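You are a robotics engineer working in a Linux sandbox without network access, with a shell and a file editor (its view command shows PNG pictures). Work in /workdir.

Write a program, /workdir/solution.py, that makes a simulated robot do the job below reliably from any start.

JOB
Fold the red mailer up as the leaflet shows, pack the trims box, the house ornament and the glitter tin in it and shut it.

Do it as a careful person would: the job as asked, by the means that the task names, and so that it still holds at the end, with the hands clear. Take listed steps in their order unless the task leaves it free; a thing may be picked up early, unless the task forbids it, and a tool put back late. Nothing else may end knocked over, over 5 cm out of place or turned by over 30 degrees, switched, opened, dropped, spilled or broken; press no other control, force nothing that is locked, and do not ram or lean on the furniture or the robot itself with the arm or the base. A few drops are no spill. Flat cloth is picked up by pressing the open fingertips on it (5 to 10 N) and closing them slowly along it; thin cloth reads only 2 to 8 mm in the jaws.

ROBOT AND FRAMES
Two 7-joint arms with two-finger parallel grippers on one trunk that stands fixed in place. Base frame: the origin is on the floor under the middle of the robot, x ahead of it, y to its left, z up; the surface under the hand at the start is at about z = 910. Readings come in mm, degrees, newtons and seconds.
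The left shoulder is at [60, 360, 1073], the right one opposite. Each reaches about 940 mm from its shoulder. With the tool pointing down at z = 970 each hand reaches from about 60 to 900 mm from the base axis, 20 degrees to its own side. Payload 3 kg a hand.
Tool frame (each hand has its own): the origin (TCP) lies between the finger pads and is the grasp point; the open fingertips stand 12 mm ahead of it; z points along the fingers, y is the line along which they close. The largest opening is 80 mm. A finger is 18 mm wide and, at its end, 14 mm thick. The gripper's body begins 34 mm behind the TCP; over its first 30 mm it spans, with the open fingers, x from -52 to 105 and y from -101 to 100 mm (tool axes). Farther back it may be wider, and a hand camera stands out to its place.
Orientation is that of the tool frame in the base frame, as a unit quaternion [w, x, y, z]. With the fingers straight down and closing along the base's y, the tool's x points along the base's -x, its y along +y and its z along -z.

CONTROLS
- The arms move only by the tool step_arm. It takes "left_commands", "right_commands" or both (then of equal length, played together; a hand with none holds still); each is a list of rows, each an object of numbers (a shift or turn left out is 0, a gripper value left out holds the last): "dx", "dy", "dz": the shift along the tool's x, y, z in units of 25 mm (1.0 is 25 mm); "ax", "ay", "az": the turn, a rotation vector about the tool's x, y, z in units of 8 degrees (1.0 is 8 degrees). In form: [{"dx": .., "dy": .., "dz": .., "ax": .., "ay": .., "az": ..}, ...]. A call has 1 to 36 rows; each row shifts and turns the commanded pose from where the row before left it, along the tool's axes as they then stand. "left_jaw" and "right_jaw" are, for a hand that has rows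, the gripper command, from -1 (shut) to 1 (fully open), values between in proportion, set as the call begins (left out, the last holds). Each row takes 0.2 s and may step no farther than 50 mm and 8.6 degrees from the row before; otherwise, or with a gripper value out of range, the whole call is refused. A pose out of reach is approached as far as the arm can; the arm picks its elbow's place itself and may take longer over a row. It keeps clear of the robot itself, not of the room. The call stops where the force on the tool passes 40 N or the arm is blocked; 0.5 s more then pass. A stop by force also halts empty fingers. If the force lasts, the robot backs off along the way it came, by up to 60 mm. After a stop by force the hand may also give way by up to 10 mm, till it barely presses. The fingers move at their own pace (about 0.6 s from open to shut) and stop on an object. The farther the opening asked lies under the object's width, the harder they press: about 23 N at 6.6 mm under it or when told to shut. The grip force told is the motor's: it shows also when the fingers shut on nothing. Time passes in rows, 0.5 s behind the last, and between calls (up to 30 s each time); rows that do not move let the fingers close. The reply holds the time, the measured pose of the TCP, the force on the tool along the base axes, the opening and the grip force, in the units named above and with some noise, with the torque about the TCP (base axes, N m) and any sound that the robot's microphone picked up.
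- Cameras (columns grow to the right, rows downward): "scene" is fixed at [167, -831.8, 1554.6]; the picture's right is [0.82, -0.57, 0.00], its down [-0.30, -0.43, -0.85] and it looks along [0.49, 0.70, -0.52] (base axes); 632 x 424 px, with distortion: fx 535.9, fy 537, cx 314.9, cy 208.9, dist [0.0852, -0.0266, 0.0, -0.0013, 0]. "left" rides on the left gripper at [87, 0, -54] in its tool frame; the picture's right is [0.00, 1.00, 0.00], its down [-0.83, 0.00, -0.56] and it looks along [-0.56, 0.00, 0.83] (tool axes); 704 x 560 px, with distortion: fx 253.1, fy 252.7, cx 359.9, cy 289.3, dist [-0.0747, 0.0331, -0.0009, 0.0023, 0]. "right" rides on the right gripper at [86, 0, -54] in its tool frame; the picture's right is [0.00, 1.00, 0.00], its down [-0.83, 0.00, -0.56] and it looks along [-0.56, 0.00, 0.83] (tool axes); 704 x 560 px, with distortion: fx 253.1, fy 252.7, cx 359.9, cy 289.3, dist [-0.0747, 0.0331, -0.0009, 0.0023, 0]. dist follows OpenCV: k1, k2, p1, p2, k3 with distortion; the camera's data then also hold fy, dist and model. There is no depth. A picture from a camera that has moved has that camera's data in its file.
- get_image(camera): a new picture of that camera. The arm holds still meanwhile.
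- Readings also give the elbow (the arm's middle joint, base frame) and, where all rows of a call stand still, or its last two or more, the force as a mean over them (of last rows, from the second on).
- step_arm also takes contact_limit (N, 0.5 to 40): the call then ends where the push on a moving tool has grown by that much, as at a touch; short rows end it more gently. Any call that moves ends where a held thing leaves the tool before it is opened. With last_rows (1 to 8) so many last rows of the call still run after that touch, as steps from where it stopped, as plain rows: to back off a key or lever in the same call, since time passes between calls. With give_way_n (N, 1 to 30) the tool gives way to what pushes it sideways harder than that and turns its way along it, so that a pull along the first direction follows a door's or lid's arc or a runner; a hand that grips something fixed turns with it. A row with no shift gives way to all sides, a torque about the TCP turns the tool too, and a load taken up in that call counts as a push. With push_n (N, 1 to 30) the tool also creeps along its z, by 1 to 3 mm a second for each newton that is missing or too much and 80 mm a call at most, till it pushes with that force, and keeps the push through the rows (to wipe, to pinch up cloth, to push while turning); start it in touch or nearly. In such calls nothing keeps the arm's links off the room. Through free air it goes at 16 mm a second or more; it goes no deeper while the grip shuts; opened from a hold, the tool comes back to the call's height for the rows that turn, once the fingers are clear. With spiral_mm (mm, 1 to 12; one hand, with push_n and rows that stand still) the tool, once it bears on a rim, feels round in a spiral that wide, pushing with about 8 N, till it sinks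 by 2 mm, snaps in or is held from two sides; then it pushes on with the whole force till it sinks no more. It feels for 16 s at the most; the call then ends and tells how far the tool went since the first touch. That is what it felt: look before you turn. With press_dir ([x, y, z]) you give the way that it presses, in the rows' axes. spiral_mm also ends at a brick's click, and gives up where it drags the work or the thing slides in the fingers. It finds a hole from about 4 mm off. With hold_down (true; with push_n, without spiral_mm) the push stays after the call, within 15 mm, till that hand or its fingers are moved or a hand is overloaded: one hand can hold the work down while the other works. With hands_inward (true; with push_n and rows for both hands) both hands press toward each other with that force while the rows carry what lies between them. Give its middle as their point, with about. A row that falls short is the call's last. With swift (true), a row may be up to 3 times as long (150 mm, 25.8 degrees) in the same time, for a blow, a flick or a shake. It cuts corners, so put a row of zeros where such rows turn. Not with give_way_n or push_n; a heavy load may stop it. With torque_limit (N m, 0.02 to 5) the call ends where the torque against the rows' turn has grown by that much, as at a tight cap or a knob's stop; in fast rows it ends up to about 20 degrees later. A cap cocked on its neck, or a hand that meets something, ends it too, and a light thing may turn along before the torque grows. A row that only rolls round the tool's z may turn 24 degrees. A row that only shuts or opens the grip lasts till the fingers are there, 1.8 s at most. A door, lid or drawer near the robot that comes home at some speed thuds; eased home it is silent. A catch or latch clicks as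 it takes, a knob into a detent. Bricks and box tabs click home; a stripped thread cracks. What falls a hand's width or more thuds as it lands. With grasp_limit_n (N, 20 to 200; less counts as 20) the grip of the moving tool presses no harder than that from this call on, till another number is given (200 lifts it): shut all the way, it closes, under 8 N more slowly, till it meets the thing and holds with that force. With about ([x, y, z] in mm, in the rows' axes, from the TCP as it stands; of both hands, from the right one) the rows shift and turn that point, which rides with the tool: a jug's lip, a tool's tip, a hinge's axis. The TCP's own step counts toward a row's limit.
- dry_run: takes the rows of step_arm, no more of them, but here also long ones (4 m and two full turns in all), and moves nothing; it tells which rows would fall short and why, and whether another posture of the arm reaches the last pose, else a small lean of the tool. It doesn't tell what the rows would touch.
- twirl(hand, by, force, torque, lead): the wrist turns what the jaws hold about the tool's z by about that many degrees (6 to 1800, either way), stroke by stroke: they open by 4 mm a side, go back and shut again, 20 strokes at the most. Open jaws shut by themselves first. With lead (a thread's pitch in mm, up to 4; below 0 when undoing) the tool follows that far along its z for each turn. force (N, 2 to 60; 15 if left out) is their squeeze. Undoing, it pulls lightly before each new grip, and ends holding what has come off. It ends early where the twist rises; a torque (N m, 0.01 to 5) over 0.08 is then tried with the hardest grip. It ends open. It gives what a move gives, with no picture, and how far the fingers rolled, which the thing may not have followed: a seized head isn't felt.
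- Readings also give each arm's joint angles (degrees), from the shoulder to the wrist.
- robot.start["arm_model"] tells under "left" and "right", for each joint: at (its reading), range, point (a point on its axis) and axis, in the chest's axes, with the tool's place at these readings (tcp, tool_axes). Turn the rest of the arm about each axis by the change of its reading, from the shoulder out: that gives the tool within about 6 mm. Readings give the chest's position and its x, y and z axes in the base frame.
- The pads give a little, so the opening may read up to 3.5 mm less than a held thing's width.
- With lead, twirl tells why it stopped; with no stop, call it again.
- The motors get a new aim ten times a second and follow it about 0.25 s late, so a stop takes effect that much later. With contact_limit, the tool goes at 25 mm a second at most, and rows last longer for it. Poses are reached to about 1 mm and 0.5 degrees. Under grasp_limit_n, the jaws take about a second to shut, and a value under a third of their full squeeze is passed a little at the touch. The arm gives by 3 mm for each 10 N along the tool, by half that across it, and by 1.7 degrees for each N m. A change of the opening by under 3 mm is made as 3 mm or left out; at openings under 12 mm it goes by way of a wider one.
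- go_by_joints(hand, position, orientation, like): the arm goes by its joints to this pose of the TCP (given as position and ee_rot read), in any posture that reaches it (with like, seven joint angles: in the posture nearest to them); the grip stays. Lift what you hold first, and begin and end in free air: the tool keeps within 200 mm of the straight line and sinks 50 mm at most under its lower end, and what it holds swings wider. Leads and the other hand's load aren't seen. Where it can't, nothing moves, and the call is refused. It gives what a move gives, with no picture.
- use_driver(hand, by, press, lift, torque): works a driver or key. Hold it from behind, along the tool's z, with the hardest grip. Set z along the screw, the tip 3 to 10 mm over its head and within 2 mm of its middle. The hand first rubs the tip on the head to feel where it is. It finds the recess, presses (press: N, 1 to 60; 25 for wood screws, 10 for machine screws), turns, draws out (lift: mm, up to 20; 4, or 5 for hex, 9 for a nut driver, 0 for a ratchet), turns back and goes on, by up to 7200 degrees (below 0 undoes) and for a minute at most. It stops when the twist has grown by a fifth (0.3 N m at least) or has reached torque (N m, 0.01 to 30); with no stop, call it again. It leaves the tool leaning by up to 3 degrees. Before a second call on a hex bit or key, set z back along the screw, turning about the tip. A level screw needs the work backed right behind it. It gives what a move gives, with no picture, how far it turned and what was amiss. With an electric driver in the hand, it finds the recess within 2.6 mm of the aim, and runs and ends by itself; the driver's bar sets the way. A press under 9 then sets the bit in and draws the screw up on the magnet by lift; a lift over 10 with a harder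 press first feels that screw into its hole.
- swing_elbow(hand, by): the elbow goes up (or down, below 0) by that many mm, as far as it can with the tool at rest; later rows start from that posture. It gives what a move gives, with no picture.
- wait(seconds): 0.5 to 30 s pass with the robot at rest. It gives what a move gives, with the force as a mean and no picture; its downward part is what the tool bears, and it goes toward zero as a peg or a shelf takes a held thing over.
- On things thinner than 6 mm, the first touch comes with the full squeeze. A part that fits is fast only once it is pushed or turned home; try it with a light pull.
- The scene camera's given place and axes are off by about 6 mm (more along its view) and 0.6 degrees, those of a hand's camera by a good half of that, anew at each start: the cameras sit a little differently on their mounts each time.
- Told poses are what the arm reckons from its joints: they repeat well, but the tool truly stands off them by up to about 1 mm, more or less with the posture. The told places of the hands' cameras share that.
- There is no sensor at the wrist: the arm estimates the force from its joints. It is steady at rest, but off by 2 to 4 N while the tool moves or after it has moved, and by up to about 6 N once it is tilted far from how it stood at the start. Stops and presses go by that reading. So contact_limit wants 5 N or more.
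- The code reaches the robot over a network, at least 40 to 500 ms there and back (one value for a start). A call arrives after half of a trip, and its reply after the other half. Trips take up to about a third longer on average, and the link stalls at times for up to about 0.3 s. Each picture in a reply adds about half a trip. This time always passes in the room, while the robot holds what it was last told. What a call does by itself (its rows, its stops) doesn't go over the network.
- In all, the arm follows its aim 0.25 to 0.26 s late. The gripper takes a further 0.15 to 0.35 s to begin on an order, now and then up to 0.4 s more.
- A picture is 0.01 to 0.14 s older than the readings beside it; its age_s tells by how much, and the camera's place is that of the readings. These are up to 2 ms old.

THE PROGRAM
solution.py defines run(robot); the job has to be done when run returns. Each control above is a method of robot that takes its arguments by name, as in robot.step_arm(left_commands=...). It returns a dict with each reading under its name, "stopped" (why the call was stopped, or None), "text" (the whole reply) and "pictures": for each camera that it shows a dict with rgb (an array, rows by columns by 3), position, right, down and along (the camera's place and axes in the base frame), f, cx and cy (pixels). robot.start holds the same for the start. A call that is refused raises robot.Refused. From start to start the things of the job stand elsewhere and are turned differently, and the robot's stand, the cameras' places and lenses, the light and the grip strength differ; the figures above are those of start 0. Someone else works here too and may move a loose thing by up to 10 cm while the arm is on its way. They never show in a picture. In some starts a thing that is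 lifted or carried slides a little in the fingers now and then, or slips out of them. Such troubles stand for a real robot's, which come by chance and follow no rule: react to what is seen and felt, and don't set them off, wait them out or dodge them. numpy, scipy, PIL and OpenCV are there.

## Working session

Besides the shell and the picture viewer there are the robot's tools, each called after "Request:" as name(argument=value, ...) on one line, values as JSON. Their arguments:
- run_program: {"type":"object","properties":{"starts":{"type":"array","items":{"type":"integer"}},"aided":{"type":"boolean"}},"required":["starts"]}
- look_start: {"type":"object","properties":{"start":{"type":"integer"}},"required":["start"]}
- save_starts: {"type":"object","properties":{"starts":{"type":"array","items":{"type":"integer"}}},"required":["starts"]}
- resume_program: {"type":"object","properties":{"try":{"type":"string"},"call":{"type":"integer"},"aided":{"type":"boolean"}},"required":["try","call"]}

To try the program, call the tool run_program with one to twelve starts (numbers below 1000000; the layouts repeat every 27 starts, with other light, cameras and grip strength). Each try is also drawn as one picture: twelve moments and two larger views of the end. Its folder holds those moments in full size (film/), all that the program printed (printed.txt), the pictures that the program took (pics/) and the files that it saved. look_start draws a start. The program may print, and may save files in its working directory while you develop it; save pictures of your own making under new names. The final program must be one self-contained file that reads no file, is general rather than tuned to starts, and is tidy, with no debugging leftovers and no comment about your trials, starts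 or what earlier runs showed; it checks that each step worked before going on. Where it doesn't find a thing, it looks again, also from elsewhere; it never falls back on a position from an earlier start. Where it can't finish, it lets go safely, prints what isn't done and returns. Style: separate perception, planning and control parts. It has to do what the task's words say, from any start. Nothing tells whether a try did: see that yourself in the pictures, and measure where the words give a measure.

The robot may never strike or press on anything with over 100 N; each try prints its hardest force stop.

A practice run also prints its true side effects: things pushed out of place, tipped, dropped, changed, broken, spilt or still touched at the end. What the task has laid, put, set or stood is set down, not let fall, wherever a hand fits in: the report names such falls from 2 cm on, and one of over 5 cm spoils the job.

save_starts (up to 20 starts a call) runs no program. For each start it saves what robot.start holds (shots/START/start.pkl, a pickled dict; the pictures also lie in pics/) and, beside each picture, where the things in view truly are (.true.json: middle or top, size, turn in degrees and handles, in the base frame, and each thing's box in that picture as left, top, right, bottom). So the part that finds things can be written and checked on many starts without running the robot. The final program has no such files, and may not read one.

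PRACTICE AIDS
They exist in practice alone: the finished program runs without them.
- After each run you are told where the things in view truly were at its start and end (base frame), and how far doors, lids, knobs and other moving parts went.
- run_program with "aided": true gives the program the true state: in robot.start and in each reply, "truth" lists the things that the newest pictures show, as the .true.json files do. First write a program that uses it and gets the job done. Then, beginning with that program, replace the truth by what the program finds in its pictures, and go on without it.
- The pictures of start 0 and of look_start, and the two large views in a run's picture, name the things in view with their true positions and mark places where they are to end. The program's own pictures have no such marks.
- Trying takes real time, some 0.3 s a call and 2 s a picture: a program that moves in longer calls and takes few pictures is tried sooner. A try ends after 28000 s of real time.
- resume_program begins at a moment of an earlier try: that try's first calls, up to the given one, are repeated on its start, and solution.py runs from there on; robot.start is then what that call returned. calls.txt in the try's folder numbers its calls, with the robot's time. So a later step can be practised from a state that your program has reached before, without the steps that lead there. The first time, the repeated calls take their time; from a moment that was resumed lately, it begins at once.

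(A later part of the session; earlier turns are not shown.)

```bash
cd /workdir && cat src/p7_fold.py src/p3_world.py
```

```text
class Job(Layout):
    """The leaflet's steps and the packing. Each begins and ends with the hands at their lookouts."""

    TRIES = 5

    def begin(self):
        """Looks again after a setback, and brings the mailer back to where the hands work best."""
        if self.setbacks:
            self.look()
        off = inverse(self.work_pose) @ self.world.mailer
        if np.linalg.norm(off[:2, 3]) > 15 or abs(yaw_of(off)) > 9:
            hand = "right" if self.world.state["y"] < 130 else "left"
            pose = self.hold_front(hand, 30, 44)
            self.arms.move({hand: [self.work_pose @ mirrored(pose, SIDES[hand])]}, step=10)
            self.world.expect(self.work_pose)
            self.let_go(hand)
            self.look()

    def raise_front_wall(self):
        self.look()
        if self.world.state["front"] < 20 and self.setbacks:
            self.lay_out()
            self.look()
        if self.world.state["front"] < 78:
            self.lift_front_wall(0 if self.world.state["front"] < 60 else 40)
        self.require(["front"], 78, 95)
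        self.work_pose = self.room.edge_pose(self.work_pose[1, 3], np.clip(560 - self.room.edge[0], 66, 110))

    def lift_front_wall(self, first):
        """Lifts the wall, from that angle on, and creases it well past upright."""
        start = shift(y=-30) @ front_lift(first, 5)
        self.arms.take_posture("right", ELBOW_OUT)
        self.approach("left", raised(BASE_HOLD, 70), jaw=OPEN)
        self.approach("right", raised(start, 100), start, jaw=OPEN)
        self.check_place("left")
        self.hold_down("left", BASE_HOLD)
        self.go("right", front_lift(first, 5), step=8)
        self.go("right", *[front_lift(a) for a in (*range(0, 30, 3), *range(30, 141, 5)) if a >= first])
        angle = self.crease("right", "front", front_lift, FRONT_FINGER, range(146, 176, 3), 148)
        self.go("right", *[front_lift(a, 3) for a in range(angle - 5, 70, -5)])
        self.arms.forget("right")
        self.go("right", shift(60, 0, 80) @ self.here("right"))
        self.arms.ease_off("left", 80)
        self.look({"front": 84, "right front ear": -5, "left front ear": -5})

    def raise_back_wall(self):
        self.begin()
        if self.world.state["back"] < 76:
            self.crease_back_wall(self.world.state["back"])
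        self.require(["back"], 76, 95)

    def crease_back_wall(self, angle):
        """Raises the wall from that angle, by the lid, and creases it well past upright."""
        if angle < 40:
            self.lift_by_wing(max(angle, 0))
            self.hold_down("right", MIDDLE_HOLD)
            self.go("left", *[folded(("back", a)) @ wing_pinch(10) for a in (*range(58, 77, 3), *range(73, 54, -3))])
            self.arms.ease_off("right", 90)
            self.go("right", raised(FLAP_HOLD, 70), raised(FLAP_HOLD, 50))
            self.arms.forget("right")
            angle = 55
        else:
            self.approach("right", raised(FLAP_HOLD, 70), jaw=60)
            self.approach("left", shift(x=70) @ lid_lever(angle - 6), lid_lever(angle - 6), jaw=OPEN)
        self.hold_down("right", FLAP_HOLD)
        self.go("left", lid_lever(angle), jaw=OPEN, step=12)
        self.go("left", *map(lid_lever, sweep(angle + 3, 143, 4)))
        self.arms.ease_off("right", 120)
        self.go("right", raised(back_press(125), 100), back_press(122), jaw=0, settle=True)
        self.go("right", *map(back_press, range(126, 151, 3)))
        angle = self.crease("right", "back", back_press, FRONT_PAD, sweep(153, 168, 2.5), 148.5)
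        self.go("right", *map(back_press, np.arange(angle - 4, 122, -4)), raised(back_press(125), 60),
                shift(200, 0, 100) @ back_press(125))
        self.arms.forget("right")
        self.go("left", *map(lid_lever, range(140, 73, -6)))
        self.go("left", shift(x=70) @ self.here("left"), settle=True)
        self.look({"back": 83, "lid": 0, "right back ear": -8, "left back ear": -8})

    def lift_by_wing(self, back):
        """Rolls the blank up by its front wall so that the left hand can pinch a wing, and lays it
        down again with the lid raised. back: the back wall's angle so far."""
        def wing(roll, pitch, fold, *pinch):
            return tipped(roll, -END_U, pitch) @ folded(("back", max(fold, back))) @ wing_pinch(*pinch)

        def over_base(pitch):
            return shift(*apply(tipped(0, 1, pitch), (30, -3, CARD)) - (30, -3, CARD)) @ MIDDLE_HOLD

        catch, shares = wing(26, -11, 0, 0, -47, -10, 165), sweep(0, 1, 1 / 15)[1:]
        self.approach("left", backed(catch, 70), jaw=OPEN)
        grip = self.hold_front("right", 30)
        self.go("right", *[tipped(26 * k, END_U, 5 * k) @ grip for k in sweep(0.1, 1, 0.1)])
        self.go("left", catch, step=10)
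        self.go_both(right=[tipped(26 - 26 * k, END_U, 5 + 5 * k) @ grip for k in shares],
                     left=[wing(26 - 26 * k, 43 * k - 11, 10 * k, 10 * k, 47 * k - 47, 15 * k - 10, 165 + 18 * k)
                           for k in shares])
        self.shut_on_card("left")
        self.let_go("right", 50, 70)
        self.go("right", raised(over_base(32), 60), raised(over_base(32), 2), jaw=60)
        self.go_both(right=[raised(over_base(32 - 32 * k), 1) for k in shares],
                     left=[wing(0, 32 - 32 * k, 10 + 46 * k, 10) for k in shares])

    def fold_ears(self, hand):
        self.begin()
        state, ears = self.world.state, {f"{hand} back ear": self.fold_back_ear, f"{hand} front ear": self.fold_front_ear}
        open_ears = [ear for ear in ears if state[ear] < 58]
        if open_ears:
            self.hold_front(OTHER[hand], 72, 53.5, 24)
            for ear in open_ears:
                ears[ear](hand, state[PANELS[ear][0]])
            self.let_go(OTHER[hand])
            self.look({**dict.fromkeys(open_ears, 70), "back": state["back"] - 2})
        self.require(ears, 58, 100)

    def fold_back_ear(self, hand, wall):
        def beside(skew, out, off):
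            way = folded(("back", wall), ("back ear", 32))[:3, :3] @ (out, 0, off)
            return shift(*way) @ back_ear_pinch(32, wall, skew)

        self.approach(hand, raised(beside(25, 65, 8), 50), beside(25, 50, 8), jaw=OPEN)
        self.go(hand, beside(25, 17, 8), beside(25, 15, -6), beside(38, 0, -6), step=10)
        self.go(hand, back_ear_pinch(32, wall), jaw=0)
        self.shut_on_card(hand)
        self.go(hand, *[back_ear_pinch(a, np.interp(a, (32, 50), (wall, 80))) for a in sweep(38, 90, 6)])
        self.go(hand, *[shift(x=-4) @ back_ear_pinch(90, 80)] * 3, jaw=14)
        pushing = back_ear_pinch(90, 80, 27)
        self.go(hand, shift(x=-8) @ pushing, shift(x=-36) @ pushing, step=5)
        way_out = ((-28, -9, 0), (-14, -15, 1), (4, -17, 2), (14, -17, 4), (14, -30, 50))
        self.go(hand, *[shift(*offset) @ pushing for offset in way_out], step=8)
        self.arms.forget(hand)

    def fold_front_ear(self, hand, wall):
        start, end = front_ear_pinch(22, wall), front_ear_pinch(122, wall)
        self.go(hand, shift(x=45) @ backed(start, 90), backed(start, 70), jaw=60, settle=True)
        self.go(hand, start, step=15)
        self.arms.set_jaws(hand, 5.5)
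        self.go(hand, *[front_ear_pinch(a, wall) for a in sweep(27, 122, 5.3)])
        self.go(hand, *[end @ shift(y=7)] * 2, jaw=14)
        self.go(hand, *[end @ shift(y=10)] * 2)
        self.go(hand, *[front_ear_pinch(a, wall) for a in sweep(122, 76, 6.6)])
        self.let_go(hand, 24)
        self.go(hand, shift(60, 0, 40) @ self.here(hand))

    def roll_first_side(self):
        """The right side, with both walls held upright so that their ears let the top down."""
        self.begin()
        if "right inner" in self.world.locked:
            return
        grip = self.hold_front("left", 45)
        self.raise_side("right", grip, END_U)
        self.go("left", folded(("front", 90 - self.world.state["front"])) @ grip, step=3)
        self.go("right", *map(side_roll, range(68, 153, 4)))
        self.let_go("left", 20)
        self.go("left", shift(40, 0, 170) @ self.here("left"), shift(30, -40, 70) @ lid_prop(90), jaw=0)
        self.go("left", raised(lid_prop(63), 50), lid_prop(63))
        self.go("left", lid_prop(91), step=10)
        self.lock_side("right")
        self.go("left", lid_prop(86), raised(lid_prop(86), 55), shift(120, -100, 55) @ lid_prop(86))
        self.look()

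    def roll_second_side(self):
        """The left side, whose ears are pressed in further first, now that the walls are stiff."""
        self.begin()
        if "left inner" in self.world.locked:
            return
        grip = self.hold_front("right", 58)
        for wall in ("back", "front"):
            near = shift(x=18) @ ear_press(wall, 70)
            clear = shift(25, -15 * (wall == "back"), 45) @ near
            if wall == "back":
                self.approach("left", clear, jaw=OPEN)
            self.go("left", clear, near, settle=True)
            self.go("left", *[ear_press(wall, a) for a in (*range(62, 163, 5), *range(155, 60, -8))], near, clear)
            self.arms.forget("left")
        self.raise_side("left", grip, 100)
        self.go("left", *map(side_roll, range(68, 153, 4)))
        self.let_go("right", 20)
        self.go("right", shift(120, 0, 40) @ self.here("right"))
        self.lock_side("left")
        self.look()

    def raise_side(self, hand, grip, pivot):
        """Rolls the mailer up for a finger to get under the side flap, which stays on the finger as
        the mailer is laid down again."""
        roll, shares = bearing(np.sqrt((pivot + 220) ** 2 - 140 ** 2), 140), sweep(0, 1, 1 / 15)[1:]
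        under = side_catch(roll, -pivot, 0, 30)
        self.go(hand, make_pose(LOBBY, under), jaw=ROLL_OPENING)
        self.go(hand, shift(36, 0, 35) @ under, settle=True)
        self.go(OTHER[hand], *[tipped(roll * k, pivot) @ grip for k in sweep(0.1, 1, 0.1)])
        self.go(hand, under, step=15)
        self.go_both(**{OTHER[hand]: [tipped(roll - roll * k, pivot) @ grip for k in shares],
                        hand: [side_catch(roll - roll * k, -pivot, 65 * k * (0.7 + 0.3 * k), 30 - 30 * k)
                               for k in shares]})

    def lock_side(self, hand):
        """Rolls the inner wall in, pinches it to the outer one and presses its tabs into the slots."""
        arms = self.arms
        self.go(hand, *map(side_roll, range(156, 237, 4)))
        for opening in (38, 28):
            self.go(hand, *[side_pinch(opening, 49, 18)] * 3, jaw=opening)
        self.go(hand, *[side_pinch(14, 46)] * 3, jaw=18)
        for _ in range(10):
            self.go(hand, *[side_pinch(11, 46)] * 4, jaw=7.5)
            if arms.opening(hand) < 10.5:
                break
            arms.set_jaws(hand, arms.opening(hand) + 5, rows=2)
        arms.clicks = 0
        for _ in range(5):
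            self.go(hand, *[side_pinch(11, 42)] * 2, jaw=14)
            if arms.set_jaws(hand, 8.6) <= 9.9:
                self.press_wall(hand, 31, lambda: arms.clicks)
            if arms.clicks:
                break
        else:
            raise Trouble(f"the {hand} wall's tabs didn't click home")
        arms.forget(hand)
        self.go(hand, *[side_pinch(11, 42)] * 2, jaw=16)
        self.press_wall(hand, 30, lambda: arms.force(hand)[2] > 24)
        self.let_go(hand)
        walls = [f"{hand} {name}" for name in ("outer", "top", "inner", "front ear", "back ear")]
        self.world.state.update(dict.fromkeys(walls, 89.5), front=88, back=89)
        self.world.locked.update(walls)

    def press_wall(self, hand, force, enough):
        """Presses on the side wall's top with the palm, with up to that force, till it is enough."""
        z = 34.0
        for _ in range(7):
            self.go(hand, *[side_pinch(11, z)] * 3)
            if enough():
                break
            z -= np.clip((force - self.arms.force(hand)[2]) / 2, -2, 6)
        self.go(hand, *[side_pinch(11, 41)] * 3)

    def pack(self, name):
        arms, world, side = self.arms, self.world, SLOTS[name]
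        if self.setbacks:
            self.seek(name)
        self.begin()
        if self.is_packed(name):
            return
        hand, grasp = self.pick_up(name, plain=True)
        facing = turn("z", -90 - yaw_of(grasp))
        end = world.mailer @ slot_pose(name) @ facing @ grasp
        inward = -side * world.mailer[:3, 0]

        def over(height, way):
            return shift(*inward * way) @ raised(end, height)

        self.carry(hand, name, grasp, over(84, 12))
        self.check_place(*SIDES)
        arms.move({hand: [over(12, 8), over(2, 0), end]}, step=12, carrying=True)
        arms.move({hand: [end, end, over(0, 1.5), over(0, 1.5)]}, {hand: arms.opening(hand) + 7})
        world.things[name] = world.mailer @ shift(53 * side, 3, CARD) @ facing
        arms.forget(hand)
        arms.move({hand: [over(25, 6), over(90, 12), over(90, 12)]}, step=15)
        arms.forget(hand)
        if not world.track_thing([arms.view(hand)], name) or not self.is_packed(name):
            raise Trouble(f"the {name} isn't seen in the box")
        world.packed[name] = inverse(world.mailer) @ world.things[name]
        self.look()

    def is_packed(self, name):
        u, v, _ = apply(inverse(self.world.mailer), self.world.things[name][:3, 3])
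        return abs(u) < OUTER_U - 20 and abs(v) < BACK_V - 15

    def fold_wings(self):
        self.begin()
        for hand in ("left", "right"):
            if self.world.state[f"{hand} wing"] < 86:
                self.fold_wing(hand)
        self.require(["left wing", "right wing"], 86, 105)

    def fold_wing(self, hand):
        self.hold_front(OTHER[hand], 42, 52)
        start = shift(y=12) @ wing_press(0)
        self.approach(hand, shift(50, -50, 60) @ start, shift(45, 0, 20) @ start, start, jaw=OPEN)
        self.go(hand, *map(wing_press, (*range(0, 100, 6), *range(102, 175, 4), *range(168, 70, -8))),
                shift(30, -20, 20) @ wing_press(72))
        self.arms.forget(hand)
        self.let_go(OTHER[hand])
        self.look({f"{hand} wing": 91})

    def shut_lid(self):
        if self.setbacks:
            self.fold_wings()
        if self.world.state["lid"] < 86:
            self.lower_lid()
        self.require(["lid"], 86)

    def lower_lid(self):
        """Folds the tuck flap, brings the lid down by it and presses the lid home."""
        self.approach("left", shift(90, 0, 90) @ TOP_HOLD, raised(TOP_HOLD, 20), jaw=70)
        start = tuck_fork(0, 0, 15)
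        self.approach("right", shift(30, -40, 10) @ backed(start, 50), backed(start, 50), jaw=50)
        self.check_place("left")
        self.hold_down("left", TOP_HOLD, 22)
        self.go("right", start, step=15)
        self.go("right", *[tuck_fork(0, 6, 9)] * 4, jaw=5.5)
        self.go("right", *[tuck_fork(-11 * a / 82, a, np.interp(a, (6, 82), (9, 12))) for a in sweep(11, 82, 5.5)])
        self.go("right", *[tuck_fork(-11 * k, 42 + 40 * k, 12 * k) for k in sweep(7 / 8, 0, 1 / 8)])
        self.let_go("right", 30, 45)
        start, end = tuck_steer(-2), tuck_steer(71)
        self.go("right", shift(0, -70, 35) @ start, raised(start, 20), start, jaw=0, settle=True)
        self.go("right", *map(tuck_steer, (*range(0, 48, 2), *range(48, 72))))
        self.go("right", shift(0, -14, 1) @ end, step=2)
        self.arms.forget("right")
        self.go("right", shift(0, -60, 15) @ end)
        self.arms.ease_off("left", 8)
        self.go("left", shift(70, 0, 30) @ self.here("left"))
        self.arms.forget("left")
        self.go("right", shift(0, -80, 90) @ end, raised(lid_press(55), 30), lid_press(55))
        self.go("right", *map(lid_press, (*range(58, 77, 3), *sweep(77, 93, 0.9))), *[lid_press(93)] * 10)
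        self.go("right", raised(lid_press(93), 90), step=10)
        self.look({"lid": 91, "tuck": 88})

    def steps(self):
        return [("find the mailer and the things", self.survey),
                ("lay the blank out", self.lay_out),
                ("raise the front wall", self.raise_front_wall),
                ("raise the back wall", self.raise_back_wall),
                *[(f"fold the {hand} ears in", partial(self.fold_ears, hand)) for hand in ("left", "right")],
                ("roll the right wall in", self.roll_first_side),
                ("roll the left wall in", self.roll_second_side),
                *[(f"pack the {name}", partial(self.pack, name)) for name in SLOTS],
                ("fold the lid's wings", self.fold_wings),
                ("shut the lid", self.shut_lid)]


class World:
    """What is known of the mailer, the things and the cameras' mounts."""

    MOUNT_SPREAD = {key: size * (1.7 if camera == "scene" else 1) for camera, keys in MOUNT_KEYS.items()
                    for key, size in zip(keys, (3.5, 3.5, 4.5, 0.35, 0.35, 0.35))}

    def __init__(self, z):
        self.state = {**dict.fromkeys([*CREASES, *self.MOUNT_SPREAD, "x", "y", "yaw"], 0.0), "z": z}
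        self.things = {}                         # name: the pose of its foot
        self.packed = {}                         # name: that pose in the mailer's frame
        self.locked = set()                      # creases that can't move any more

    @property
    def mailer(self):
        return mailer_pose(self.state)

    def expect(self, pose):
        self.state.update(x=pose[0, 3], y=pose[1, 3], yaw=yaw_of(pose))

    def calibrate(self, views, freedom=1.0):
        """Fits the cameras' mounts together with the flat blank. Tells whether all agrees."""
        spread = {key: size * freedom for key, size in self.MOUNT_SPREAD.items()}
        self.state, share = fit_mailer(views, self.state, {"x": 20, "y": 20, "yaw": 5, **spread})
        return share > 0.7

    def track(self, views, moved):
        """Measures the mailer anew; moved: crease: the angle it should now have. Tells whether it
        was found."""
        fits = []
        for prior in ({**self.state, **moved}, self.state)[:1 + bool(moved)]:
            fits.append(self._measure_folds(views, *self.locate(views, prior, moved), moved))
            if fits[-1][1] > 0.78:
                break
        state, self.share = max(fits, key=lambda fit: fit[1])
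        if self.share > 0.62:
            self.state = state
            self.things.update({name: self.mailer @ pose for name, pose in self.packed.items()})
        return self.share > 0.62

    def locate(self, views, prior, moved=()):
        """The mailer's state, near the prior one or shifted, and the share of its rims found."""
        fit = self._fit(views, prior, moved)
        if fit[1] < 0.75:
            overlap, state = Overlap(views), prior
            for step, count in ((24, 11), (8, 5)):
                offsets = np.array(sorted(np.arange(-5, 6) * step, key=abs)[:count])
                state = overlap.scan(state, x=state["x"] + offsets, y=state["y"] + offsets)
                state = overlap.scan(state, yaw=state["yaw"] + offsets / 4)
            other = self._fit(views, state, moved)
            if other[1] > fit[1] + 0.05:
                return other
        return fit

    def _fit(self, views, prior, moved):
        spread = {name: 8 if name in moved else 2 for name in CREASES if name not in self.locked}
        return fit_mailer(views, prior, {"x": 8, "y": 8, "yaw": 4, **spread})

    def _measure_folds(self, views, state, share, first):
        """Tries every angle for the creases whose panels don't clearly show where the state has them."""
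        overlap, angles, changed = Overlap(views), np.arange(-15.0, 127, 3), []
        expected, found = rim_support(views, state)
        for name in sorted(CREASES, key=lambda name: name not in first):
            if name in self.locked or found @ BEYOND[name] > 0.65 * expected @ BEYOND[name] + 2:
                continue
            options = [{**state, name: angle} for angle in (state[name], *angles)]
            scores = np.array([np.dot((-0.45, 1), rim_support(views, option)).sum() + overlap(option) / 10
                               for option in options])
            if scores.max() > scores[0] + 3.5:
                state = options[scores.argmax()]
                expected, found = rim_support(views, state)
                changed.append(name)
        return self._fit(views, state, changed) if changed else (state, share)

    def find_things(self, views, names, height=0.0):
        """Searches the counter for things. Gives the names of those that were not found."""
        grid, z = Grid((350, 1020), (-600, 600), 3.0), self.state["z"] + height + THING_HEIGHT
        missing = []
        for name, guesses in search_things(views, self.state, names, grid, z).items():
            pose, match = max((fit_thing(views, self.state, name, guess) for guess in guesses), key=lambda fit: fit[1])
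            if match > GOOD_MATCH[name]:
                self.things[name] = pose
            else:
                missing.append(name)
        return missing

    def track_thing(self, views, name):
        """Tells whether the thing was found again, at its last place or elsewhere."""
        pose, match = fit_thing(views, self.state, name, self.things[name])
        if match > GOOD_MATCH[name] - 0.25 * (displacement(name, pose, self.things[name]) < 6):
            self.things[name] = pose
            return True
        return not self.find_things(views, [name])


def displacement(name, a, b):
    """How far a thing's outline lies apart in two poses."""
    outline = [(0, 0, 0)] if name == "glitter tin" else [(x, y, 0) for x, y in THINGS[name]]
    return np.linalg.norm(apply(a, outline) - apply(b, outline), axis=1).max()


GOOD_MATCH = {"trims box": 0.82, "house ornament": 0.82, "glitter tin": 0.66}
```

```bash
cd /workdir && cat src/p4_room.py src/p3_things.py
```

```text
# =================================================================================================
# Planning: room for the work, for sliding the blank and for moving the things
# =================================================================================================

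EDGE_TO_BASE = 93.0                              # leaves the front wall's rim out over the edge
BLANK_MIDDLE = np.array([0, 55.0, 0])
SHOULDERS = {hand: np.array([60, -360 * side, 1073]) for hand, side in SIDES.items()}
WORK_SPACE = (                                   # (u, v, v, z): what the folding needs, from z up
    (242, -58, 58, 0), (176, -78, 78, 0), (148, -124, 205, 0), (86, -124, 290, 0),
    (425, -30, 60, 65), (310, -200, 210, 65), (240, -200, 260, 65))


def hand_points(opening):
    points = np.vstack([wire_points(part, 5) for part in hand_parts(opening)])
    return points[np.unique(np.round(points / (9, 9, 12)), axis=0, return_index=True)[1]]


def thing_points(name):
    """Points all over a thing's footprint."""
    return wire_points(np.array([(x, y, 0) for x, y in THINGS[name][::len(THINGS[name]) // 6 + 1]]), 7)


def work_space_points():
    points = [(a, b, z) for u, v0, v1, z in WORK_SPACE for a in sweep(-u, u, 14) for b in sweep(v0, v1, 14)]
    return np.array(points)


class Room:
    """The counter with its front edge and the heights of what stands on it."""

    def __init__(self, heights, z, edge):
        self.z, self.edge = z, edge
        self.heights = np.where(self.inland(MAP.points(z)) > 24, heights, 0)
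        self.distances = np.array([ndimage.distance_transform_edt(self.heights <= level) for level in LEVELS])

    def inland(self, points):
        """How far points lie behind the counter's edge."""
        return points[..., 0] - self.edge[0] - self.edge[1] * points[..., 1]

    def edge_pose(self, y, inland):
        """The pose of a mailer that faces the edge from that far behind it."""
        return flat_pose(self.edge[0] + self.edge[1] * y + inland, y, self.z, -90 - bearing(1, self.edge[1]))

    def footprint(self, name, pose):
        return MAP.cover([apply(pose, [(x, y, 0) for x, y in THINGS[name]])])

    def without(self, things):
        """The room with the things, and their blurred borders in the map, taken out."""
        heights = self.heights.copy()
        for name, pose in things.items():
            heights[ndimage.distance_transform_edt(~self.footprint(name, pose)) * MAP.cell < 22] = 0
        return Room(heights, self.z, self.edge)

    def holding(self, things, state=None):
        """The room with the things, and the mailer in that state, put in."""
        heights = self.heights.copy()
        for name, pose in things.items():
            heights = np.maximum(heights, self.footprint(name, pose) * THING_HEIGHT)
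        for pose, (*_, outline) in zip(panel_poses(state) if state else [], PANELS.values()):
            points = apply(pose, [(u, v, CARD) for u, v in outline])
            heights = np.maximum(heights, MAP.cover([points]) * (points[:, 2].max() - self.z))
        return Room(heights, self.z, self.edge)

    def lowered(self, heights):
        """The room with nothing higher than in another map."""
        return Room(np.minimum(self.heights, heights), self.z, self.edge)

    def reserving(self, slide, work_pose):
        """An empty room in which all that the blank's slide and the folding need stands high."""
        outlines = [outline for pose in slide for outline in blank_outlines(pose)]
        outlines += [apply(work_pose, corners((-u, u), (v0, v1), (0,)))[[0, 1, 3, 2]]
                     for u, v0, v1, z in WORK_SPACE if z < 30]
        return Room(ndimage.binary_dilation(MAP.cover(outlines), iterations=3) * 500, self.z, self.edge)

    def gaps(self, points):
        """For each point, the level distance to the nearest thing that reaches up to it."""
        level = np.maximum(np.searchsorted(LEVELS, points[..., 2] - self.z) - 1, 0)
        cell = np.clip(np.rint(MAP.index(points)).astype(int), 0, np.array(self.heights.shape) - 1)
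        return self.distances[level, cell[..., 0], cell[..., 1]] * MAP.cell

    def clearance(self, poses, points):
        """The least gap round points that ride on each of the poses."""
        poses = np.array(poses)
        return self.gaps(points @ poses[:, :3, :3].transpose(0, 2, 1) + poses[:, None, :3, 3]).min(1)


def open_box(pose):
    """The state of the mailer at the pose when it is ready to be packed."""
    folds = {name: 90.0 * (name not in ("lid", "tuck") and "wing" not in name) for name in CREASES}
    return {**folds, "x": pose[0, 3], "y": pose[1, 3], "z": pose[2, 3], "yaw": yaw_of(pose)}


def strain(hand, pose):
    """How awkward a tool pose is for the arm: 0 if easy, over 1 if likely out of its reach."""
    arm = apply(pose, (0, 0, -WRIST)) - SHOULDERS[hand]
    azimuth = (lean_and_azimuth(pose, hand)[1] - bearing(arm[0], arm[1])) * -SIDES[hand]
    stretch = np.linalg.norm(arm) + 0.2 * max(arm[2] - 80, 0)
    return max(0, (stretch - 700) / 85, (380 - stretch) / 100, (abs(azimuth - 100) - 115) / 40)


def choose_work_pose(room, inland=EDGE_TO_BASE):
    """Where along the counter's edge the folding has the most room."""
    points = work_space_points()

    def cost(y):
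        return np.log1p(np.exp(-room.gaps(apply(room.edge_pose(y, inland), points)) / 10).sum()) + abs(y - 70) / 100

    return room.edge_pose(min(range(0, 201, 5), key=cost), inland)


def plan_slide(room, start, goal):
    """The poses through which the flat blank is best slid, on the counter and clear of the rest."""
    rim = np.column_stack([RIMS.points, np.zeros(len(RIMS.points))])[RIMS.cut][::3]
    a, b = apply(start, BLANK_MIDDLE), apply(goal, BLANK_MIDDLE)
    swing = wrap(yaw_of(goal) - yaw_of(start))
    shares = sweep(0, 1, 1 / max(np.linalg.norm(b - a) / 12, abs(swing) / 3, 3))
    best = (np.inf, None)
    for bulge in itertools.product(range(-90, 91, 15), range(-120, 121, 20), (0,)):
        middles = a + np.outer(shares, b - a) + np.outer(np.minimum(1.5 * sin(180 * shares), 1), bulge)
        poses = [flat_pose(*middle, yaw_of(start) + swing * share) @ shift(*-BLANK_MIDDLE)
                 for middle, share in zip(middles, shares)]
        cost = (np.maximum(20 - room.clearance(poses, rim), 0) ** 2).mean() + np.linalg.norm(bulge) / 8
        cost += (np.maximum(90 - room.inland(middles), 0) ** 2).mean()
        best = min(best, (cost, poses), key=lambda pair: pair[0])
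    return best[1]


NOTCHES = (((144.3, -55.4), (1, -1)), ((144.3, 55.4), (1, 1)), ((82.3, 220.9), (1, 1)))
NOTCH_OPENING = 30.0


def notch_pose(notch, side, azimuth, gap):
    """One finger in an inner corner of the blank, that far from both rims. The other rests on the
    card and so keeps it just off the counter, on which it would stick."""
    corner, out = np.array(NOTCHES[notch]) * (side, 1)
    along_x, along_y = np.sign(out @ downward(azimuth)[:2, :2])
    axes = downward(azimuth) @ turn("x", 2.7 * along_y)
    return placed((*(corner + out * gap), CARD - 1.4), axes,
                  (-along_x * HALF_FINGER, along_y * NOTCH_OPENING / 2, TIP))


def plan_strokes(room, path):
    """Ways to begin a slide with the blank caged between two fingers in opposite notches, the best
    first: (how many poses of the path it gets through, hand: (notch, side, azimuth))."""
    points = hand_points(NOTCH_OPENING)
    costs = {}
    for hand, notch, side, azimuth in itertools.product(SIDES, range(3), (1, -1), range(0, 360, 90)):
        poses = [pose @ notch_pose(notch, side, azimuth, 0) for pose in path]
        cost = np.maximum([max(strain(hand, pose), strain(hand, raised(pose, 50))) for pose in poses],
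                          1.2 - room.clearance(poses, points) / 25)
        costs[hand, notch, side, azimuth] = np.maximum.accumulate(cost), np.array(poses)[:, :3, 3]
    ways = []
    for (left, (left_cost, left_at)), (right, (right_cost, right_at)) in itertools.product(costs.items(), repeat=2):
        if (left[0], right[0]) == ("left", "right") and left[2] != right[2] and (left[1] == 0) != (right[1] == 0):
            crossing = np.maximum.accumulate(1 - (left_at[:, 1] - right_at[:, 1] - 60) / 120)
            cost = np.max([left_cost, right_cost, crossing], 0)
            count = np.count_nonzero(cost < 1)
            if count > 2:
                facing = sum(abs(wrap(yaw_of(path[count // 2]) + way[3] - 180)) for way in (left, right))
                merit = count / len(path) + 0.5 * (count == len(path)) - 0.3 * cost[count - 1] - facing / 2000
                ways.append((merit - 0.03 * (left[1] + right[1]), count, {"left": left[1:], "right": right[1:]}))
    return [way[1:] for way in sorted(ways, key=lambda way: -way[0])]


GRASP_OPENING = 70.0


def plain_grasp(name, azimuth):
    """The grasp, in the thing's frame, with which it can be put into the box."""
    return placed((0, -5 * (name == "house ornament"), 8), downward(azimuth, 7), (0, 0, TIP))


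def grasp_choices(name, plain):
    """(cost, grasp in the thing's frame) of the plain grasps, or of all."""
    round_thing = name == "glitter tin"
    for end in range(0, 360, 15) if round_thing else (-90, 90):
        yield 0.0, plain_grasp(name, end)
        skews = (0,) if round_thing else (0, -12, 12, -24, 24)
        for skew, pitch, roll in [] if plain else itertools.product(skews, (0, -15, 20, 35), (0, -8, 8)):
            height = 2 + HALF_FINGER * abs(sin(pitch)) + (GRASP_OPENING / 2 + FINGER) * abs(sin(roll))
            point = (0, -5 * (name == "house ornament"), height)
            yield (0.1 + abs(skew) / 40 + abs(pitch) / 120 + abs(roll) / 14,
                   placed(point, downward(end + skew, pitch, roll), (0, 0, TIP)))


def way_down(pose):
    """The poses through which the hand comes down to a grasp or a release."""
    return [raised(backed(pose, 50), 45), raised(backed(pose, 20), 12), pose]


def awkwardness(room, hand, pose, points):
    """The cost of working in a pose, from its strain and its clearance; over 3 it is no option."""
    poses = way_down(pose)
    worst, gap = max(strain(hand, each) for each in poses), room.clearance(poses, points).min()
    return np.inf if worst > 1.15 or gap < 5 else worst ** 2 + max(30 - gap, 0) ** 2 / 350


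def plan_grasps(room, name, pose, plain):
    """(hand, grasp in the thing's frame) of the grasps that have room, the best first."""
    points = hand_points(GRASP_OPENING)
    ways = [(cost + awkwardness(room, hand, pose @ grasp, points) + abs(wrap(yaw_of(pose @ grasp) - 180)) / 600
             + 0.3 * (hand == "left"), hand, grasp) for cost, grasp in grasp_choices(name, plain)
            for hand, side in SIDES.items() if side * (pose[1, 3] - 120) < 100]
    return [way[1:] for way in sorted(ways, key=lambda way: way[0]) if way[0] < 3]


def plan_pushes(room, name, pose):
    """Pushes with the shut fingers after which the thing can be taken, the best first:
    (hand, its first pose, its last pose, the thing's shift)."""
    hand, points, foot = "right" if pose[1, 3] < 150 else "left", hand_points(0), thing_points(name)
    tips = points[points[:, 2] > -8]
    ways = []
    for heading, distance in itertools.product(range(0, 360, 90), (35, 55, 80, 110)):
        ahead = turn("z", heading)[:3, 0]
        way = pose[:3, :3] @ ahead * distance
        passed = [shift(*way * share) @ pose for share in sweep(0.3, 1, 0.1)]
        if room.clearance(passed, foot).min() < 8 or room.inland(passed[-1][:3, 3]) < 70:
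            continue
        if not plan_grasps(room, name, passed[-1], False):
            continue
        for azimuth, lean, lean_to in itertools.product(range(0, 360, 90), (0, 15, 30), range(0, 360, 90)):
            axes = turn("z", lean_to) @ turn("y", lean) @ downward(azimuth - lean_to)
            fingers = apply(axes, tips - (0, 0, TIP))
            behind = (foot @ ahead).min() - (fingers @ ahead).max()
            touch = pose @ placed(ahead * behind + (0, 0, 4 - fingers[:, 2].min()), axes, (0, 0, TIP))
            start, end = shift(*-way * 6 / distance) @ touch, shift(*way) @ touch
            cost = sum(awkwardness(room, hand, each, points) for each in (start, end))
            ways.append((cost + distance / 150 + lean / 100 + abs(sin(azimuth - heading)) / 3, hand, start, end, way))
    return [way[1:] for way in sorted(ways, key=lambda way: way[0]) if way[0] < 7]


def plan_parking(room, later, taken, name, pose, hand, grasp):
    """Poses to set a thing down in, the best first. room: as it is now; later: as it will be when
    the thing is fetched; taken: a Room in which the places that have to stay free stand high."""
    points, foot = hand_points(GRASP_OPENING), thing_points(name)
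    spots = [room.edge_pose(y, inland) @ turn("z", yaw) for inland in range(60, 420, 20)
             for y in range(-420, 560, 20) for yaw in range(0, 360, 45)]
    gaps = np.minimum(taken.clearance(spots, foot), room.clearance(spots, foot) - 8)
    ways = []
    for spot, gap in zip(spots, gaps):
        if gap > 8 and abs(wrap(yaw_of(spot @ grasp) - yaw_of(pose @ grasp))) < 120 and strain(hand, spot @ grasp) < 1:
            cost = awkwardness(room, hand, spot @ grasp, points)
            if cost < 3:
                cost += min(awkwardness(later, hand, spot @ plain_grasp(name, end), points) for end in (-90, 90))
                ways.append((cost + max(30 - gap, 0) / 25 + np.linalg.norm(spot[:2, 3] - pose[:2, 3]) / 400, spot))
    return [spot for cost, spot in sorted(ways, key=lambda way: way[0]) if cost < 5]


def plan_route(room, hand, start, end, points, detours=()):
    """A low way for the hand from start to end: up as far as it takes, and round by a detour."""
    best = (np.inf, [end])
    for lift, detour in itertools.product((0, 35, 70, 110, 160, 220), (None, *detours)):
        height = min(start[2, 3], end[2, 3]) + lift
        marks = [start, end] if detour is None else [start, make_pose(detour, start), make_pose(detour, end), end]
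        marks = [raised(mark, max(height - mark[2, 3], 0)) for mark in marks] + [end]
        poses = [pose for a, b in zip([start, *marks], marks) for pose in between(a, b, hand, 25, 12)]
        cost = np.maximum(22 - room.clearance(poses, points), 0) ** 2 / 40
        cost = cost.sum() + 20 * max(0, max(strain(hand, mark) for mark in marks) - 0.9)
        best = min(best, (cost + lift / 100 + (detour is not None), marks), key=lambda pair: pair[0])
    return best[1]


def top_colours(name, x, y):
    """How a thing that lies on the dark counter looks from above, at these places on it."""
    white = (225, 225, 225)
    if name == "trims box":
        layers = [(True, (55, 105, 65)), ((y > -10) & (np.abs(x) < (32 - y) * 0.345), white),
                  ((np.abs(x) < 19) & (np.abs(y + 24.5) < 4), (105, 145, 115))]
    elif name == "house ornament":
        column, row = np.abs(np.abs(x) - 13.7) < 7, np.abs(wrap(y - 3, 28.3)) < 7
        layers = [(True, (70, 70, 75)), (column | row, (125, 125, 125)), (column & row, white),
                  ((np.abs(x) < 5.5) & (y < -12), (150, 55, 60)),
                  ((np.abs(x) < 5.5) & (np.abs(y - 8) < 5.5), (215, 185, 100))]
    else:
        radius, angle = np.hypot(x, y), np.abs(wrap(bearing(x, y), 60))
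        out, aside = radius * cos(angle), radius * sin(angle)
        twigs = (aside < 4) & ((np.abs(out - aside - 9) < 1) | (np.abs(out - aside - 13) < 0.7))
        layers = [(True, (55, 85, 160)), ((radius < 18) & ((aside < 0.9) | twigs), white)]
    colours = np.full((*x.shape, 3), 50, np.float32)
    for where, colour in layers:
        colours[where & (depth_in(THINGS[name], x, y) > 0)] = colour
    return colours


def depth_in(outline, x, y):
    """How far places lie inside a convex, counter-clockwise outline."""
    outline = np.array(outline, float)
    sides = np.roll(outline, -1, 0) - outline
    sides /= np.linalg.norm(sides, axis=1, keepdims=True)
    return np.min([dx * (y - b) - dy * (x - a) for (a, b), (dx, dy) in zip(outline, sides)], 0)


def features(rgb):
    """Brightness and, weighted more, two colour differences."""
    return (rgb @ np.array([[0.33, 1.5, -0.5], [0.33, -1.5, -0.5], [0.33, 0, 1]])).astype(np.float32)


def detail(view, points, state):
    """How many pixels of the view a square mm of a level face at the points fills."""
    to_eye = view.pose(state)[:3, 3] - points
    return view.focal.prod() * np.maximum(to_eye[..., 2], 0) / np.linalg.norm(to_eye, axis=-1) ** 3


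def search_things(views, state, names, grid, z):
    """Looks for the things' tops at that height. Gives the likeliest poses of each thing's foot."""
    points, blend, weights = grid.points(z), 0, 1e-9
    for view in views:
        pixels = view.project(points, state)
        weight = (sample(view.shown, pixels) * detail(view, points, state) ** 2)[..., None]
        blend, weights = blend + weight * sample(view.rgb, pixels), weights + weight
    seen = cv2.GaussianBlur(features(blend / weights), (0, 0), 2 / grid.cell)
    patch = Grid((-16 * grid.cell, 17 * grid.cell), (-16 * grid.cell, 17 * grid.cell), grid.cell)
    found = {}
    for name in names:
        yaws, scores = np.arange(0, 60 if name == "glitter tin" else 360, 12), []
        for yaw in yaws:
            x, y, _ = np.moveaxis(apply(turn("z", -yaw), patch.points(0)), -1, 0)
            pattern = cv2.GaussianBlur(features(top_colours(name, x, y)), (0, 0), 2 / grid.cell)
            mask = np.float32(depth_in(THINGS[name], x, y) > -7)
            pattern = (pattern - pattern[mask > 0].mean(0)) * mask[..., None]
            sums, squares = (cv2.filter2D(image, -1, mask) for image in (seen, seen ** 2))
            spread = np.sqrt(np.maximum(squares - sums ** 2 / mask.sum(), 0).sum(-1) + 100 * mask.sum())
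            match = sum(cv2.filter2D(seen[..., k], -1, pattern[..., k]) for k in range(3))
            scores.append(match / spread / np.linalg.norm(pattern))
        best = np.max(scores, 0)
        peaks = np.argwhere(best == ndimage.maximum_filter(best, int(30 / grid.cell)))
        peaks = peaks[np.argsort(-best[tuple(peaks.T)])[:3]]
        found[name] = [flat_pose(*grid.place(peak), z - THING_HEIGHT,
                                 yaws[np.argmax([score[tuple(peak)] for score in scores])]) for peak in peaks]
    return found


def fit_thing(views, state, name, pose, spread=(10, 10, 0, 0, 0, 15)):
    """Fits a thing's pose to the views, as freely as the spread (three shifts, three turns) says.
    Gives the pose and how well its top matches, from 0 to 1."""
    grid = Grid((-42, 42.1), (-42, 42.1), 0.5)
    inside = depth_in(THINGS[name], grid.x, grid.y)[::3, ::3] > 2
    points = grid.points(THING_HEIGHT)[::3, ::3][inside]
    pattern = cv2.GaussianBlur(features(top_colours(name, grid.x, grid.y)), (0, 0), 2.4)[::3, ::3][inside]

    def standard(values, use):
        """Without the even slope that glare adds, and of unit spread."""
        ramps = points[use] / 20
        values = values - ramps @ np.linalg.lstsq(ramps, values, rcond=None)[0]
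        return values.ravel() / np.sqrt((values ** 2).sum(1).mean() + 25)

    def moved(change):
        values = [change.get(k, 0.0) for k in range(6)]
        return pose @ make_pose(values[:3], Rotation.from_rotvec(values[3:], True).as_matrix())

    def pairs(change):
        for view, use in usable:
            pixels = view.project(apply(moved(change), points[use]), state)
            yield standard(features(sample(view.rgb, pixels)), use), standard(pattern[use], use)

    def misses(change):
        return np.concatenate([seen - wanted for seen, wanted in pairs(change)])

    usable = [(view, sample(view.shown, view.project(apply(pose, points), state)) > 0.99) for view in views]
    usable = [(view, use) for view, use in usable if use.mean() > 0.5]
    sharpness = [detail(view, pose[:3, 3], state) * use.mean() ** 4 for view, use in usable]
    usable = [pair for pair, sharp in zip(usable, sharpness) if sharp > max(sharpness) / 3]
    if not usable:
        return pose, 0.0
    spread = {k: value for k, value in enumerate(spread) if value}
    change = prior = dict.fromkeys(spread, 0.0)
    for _ in range(9):
        change, _ = solve(misses, change, prior, spread, 1.5, nudge=0.4)
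    return moved(change), max(np.corrcoef(*pair)[0, 1] for pair in pairs(change))


def bare_counter(view, state):
    """Which pixels have the colour of the counter round the mailer, and which are also smooth."""
    ring = apply(mailer_pose(state), [(280 * cos(a), 70 + 260 * sin(a), 0) for a in range(0, 360, 3)])
    ring = view.project(ring, state)
    colours = sample(view.rgb, ring)[sample(view.shown, ring) > 0.99]
    if len(colours) < 15:
        return np.zeros((2, *view.shown.shape), np.float32)
    level = colours.mean(1)
    relative = (view.rgb + 10) / (np.median(colours[level <= np.percentile(level, 70)], 0) + 10)
    plain = (relative.max(-1) < 1.9) & (np.ptp(relative, axis=-1) < 0.22 * relative.mean(-1))
    shade = np.log(relative.mean(-1))
    rough = np.abs(cv2.GaussianBlur(shade, (0, 0), 0.8) - cv2.GaussianBlur(shade, (0, 0), 3))
    smooth = cv2.GaussianBlur(rough, (0, 0), 3) < 0.02
    return np.float32([plain * view.shown, (plain & smooth) * view.shown])


def find_counter_edge(views, state):
    """The counter's front edge as (x at y = 0, x per y), or None. Seen from over the counter it is
    a long line of change, with bare counter behind it, that keeps its place from view to view."""
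    grid = Grid((200, 760), (-400, 520), 2.0)
    slopes = np.arange(-0.06, 0.061, 0.003)
    lines = 0
    for view in views:
        pixels = grid.pixels(view, state["z"], state)
        colours = np.log(cv2.GaussianBlur(sample(view.rgb, pixels), (7, 1), 0) + 15)
        change = np.minimum(np.linalg.norm(np.gradient(colours, axis=0), axis=-1), 0.2)
        blank = cv2.dilate(sample(view.red, pixels), np.ones((9, 9))) > 0.5
        plain = sample(bare_counter(view, state)[0], pixels)
        foreign = sample(view.shown, pixels) * (1 - plain) * ~blank
        behind = np.roll(cv2.blur(plain, (1, 9)), -8, 0) * (1 - np.roll(cv2.blur(foreign, (1, 61)), -34, 0)) ** 2
        change *= (sample(view.shown, pixels) > 0.99) & ~blank & (grid.x < view.pose(state)[0, 3] - 10)
        change *= behind * np.minimum(detail(view, grid.points(state["z"]), state), 0.5)
        shears = [np.array([[1, 0, 0], [k, 1, k * grid.corner[1] / grid.cell]]) for k in slopes]
        sums = np.array([cv2.warpAffine(change, shear, change.shape[::-1],
                                        flags=cv2.WARP_INVERSE_MAP + cv2.INTER_LINEAR).sum(1) for shear in shears])
        lines = lines + np.sqrt(np.maximum(sums - ndimage.median_filter(sums, (1, 15)), 0) + 0.5) - np.sqrt(0.5)
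    k, row = np.unravel_index(lines[:, 2:-2].argmax(), lines[:, 2:-2].shape)
    peak = lines[k, row:row + 5]
    if peak.max() < 2:
        return None
    return grid.corner[0] + grid.cell * np.average(row + np.arange(5), weights=peak ** 2), slopes[k]


MAP = Grid((300, 1204), (-700, 700), 4.0)
LEVELS = np.array([3, 12, 24, 40, 60, 85, 110, 150, 200, 260])


def carve_heights(views, state):
    """How high something may stand on each cell of the MAP: all that no view sees through to bare
    counter."""
    grid = Grid((302, 1200), (-698, 700), 2 * MAP.cell)
    points = np.array([grid.points(state["z"] + level) for level in LEVELS])
    open_ground, free = np.zeros(grid.x.shape, bool), np.zeros(points.shape[:-1], bool)
    for view in views:
        plain, smooth = bare_counter(view, state)
        pixels = view.project(points, state)
        open_ground |= sample(cv2.erode(plain, np.ones((3, 3))), pixels[0]) > 0.99
        free |= sample(smooth, pixels) > 0.99
    open_ground |= ndimage.binary_dilation(grid.cover(blank_outlines(mailer_pose(state))))
    heights = np.concatenate([[0], LEVELS[1:], [500]])[np.cumprod(~free, 0).sum(0)]
    return np.where(ndimage.binary_dilation(~open_ground), heights, 0.0).repeat(2, 0).repeat(2, 1)
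```

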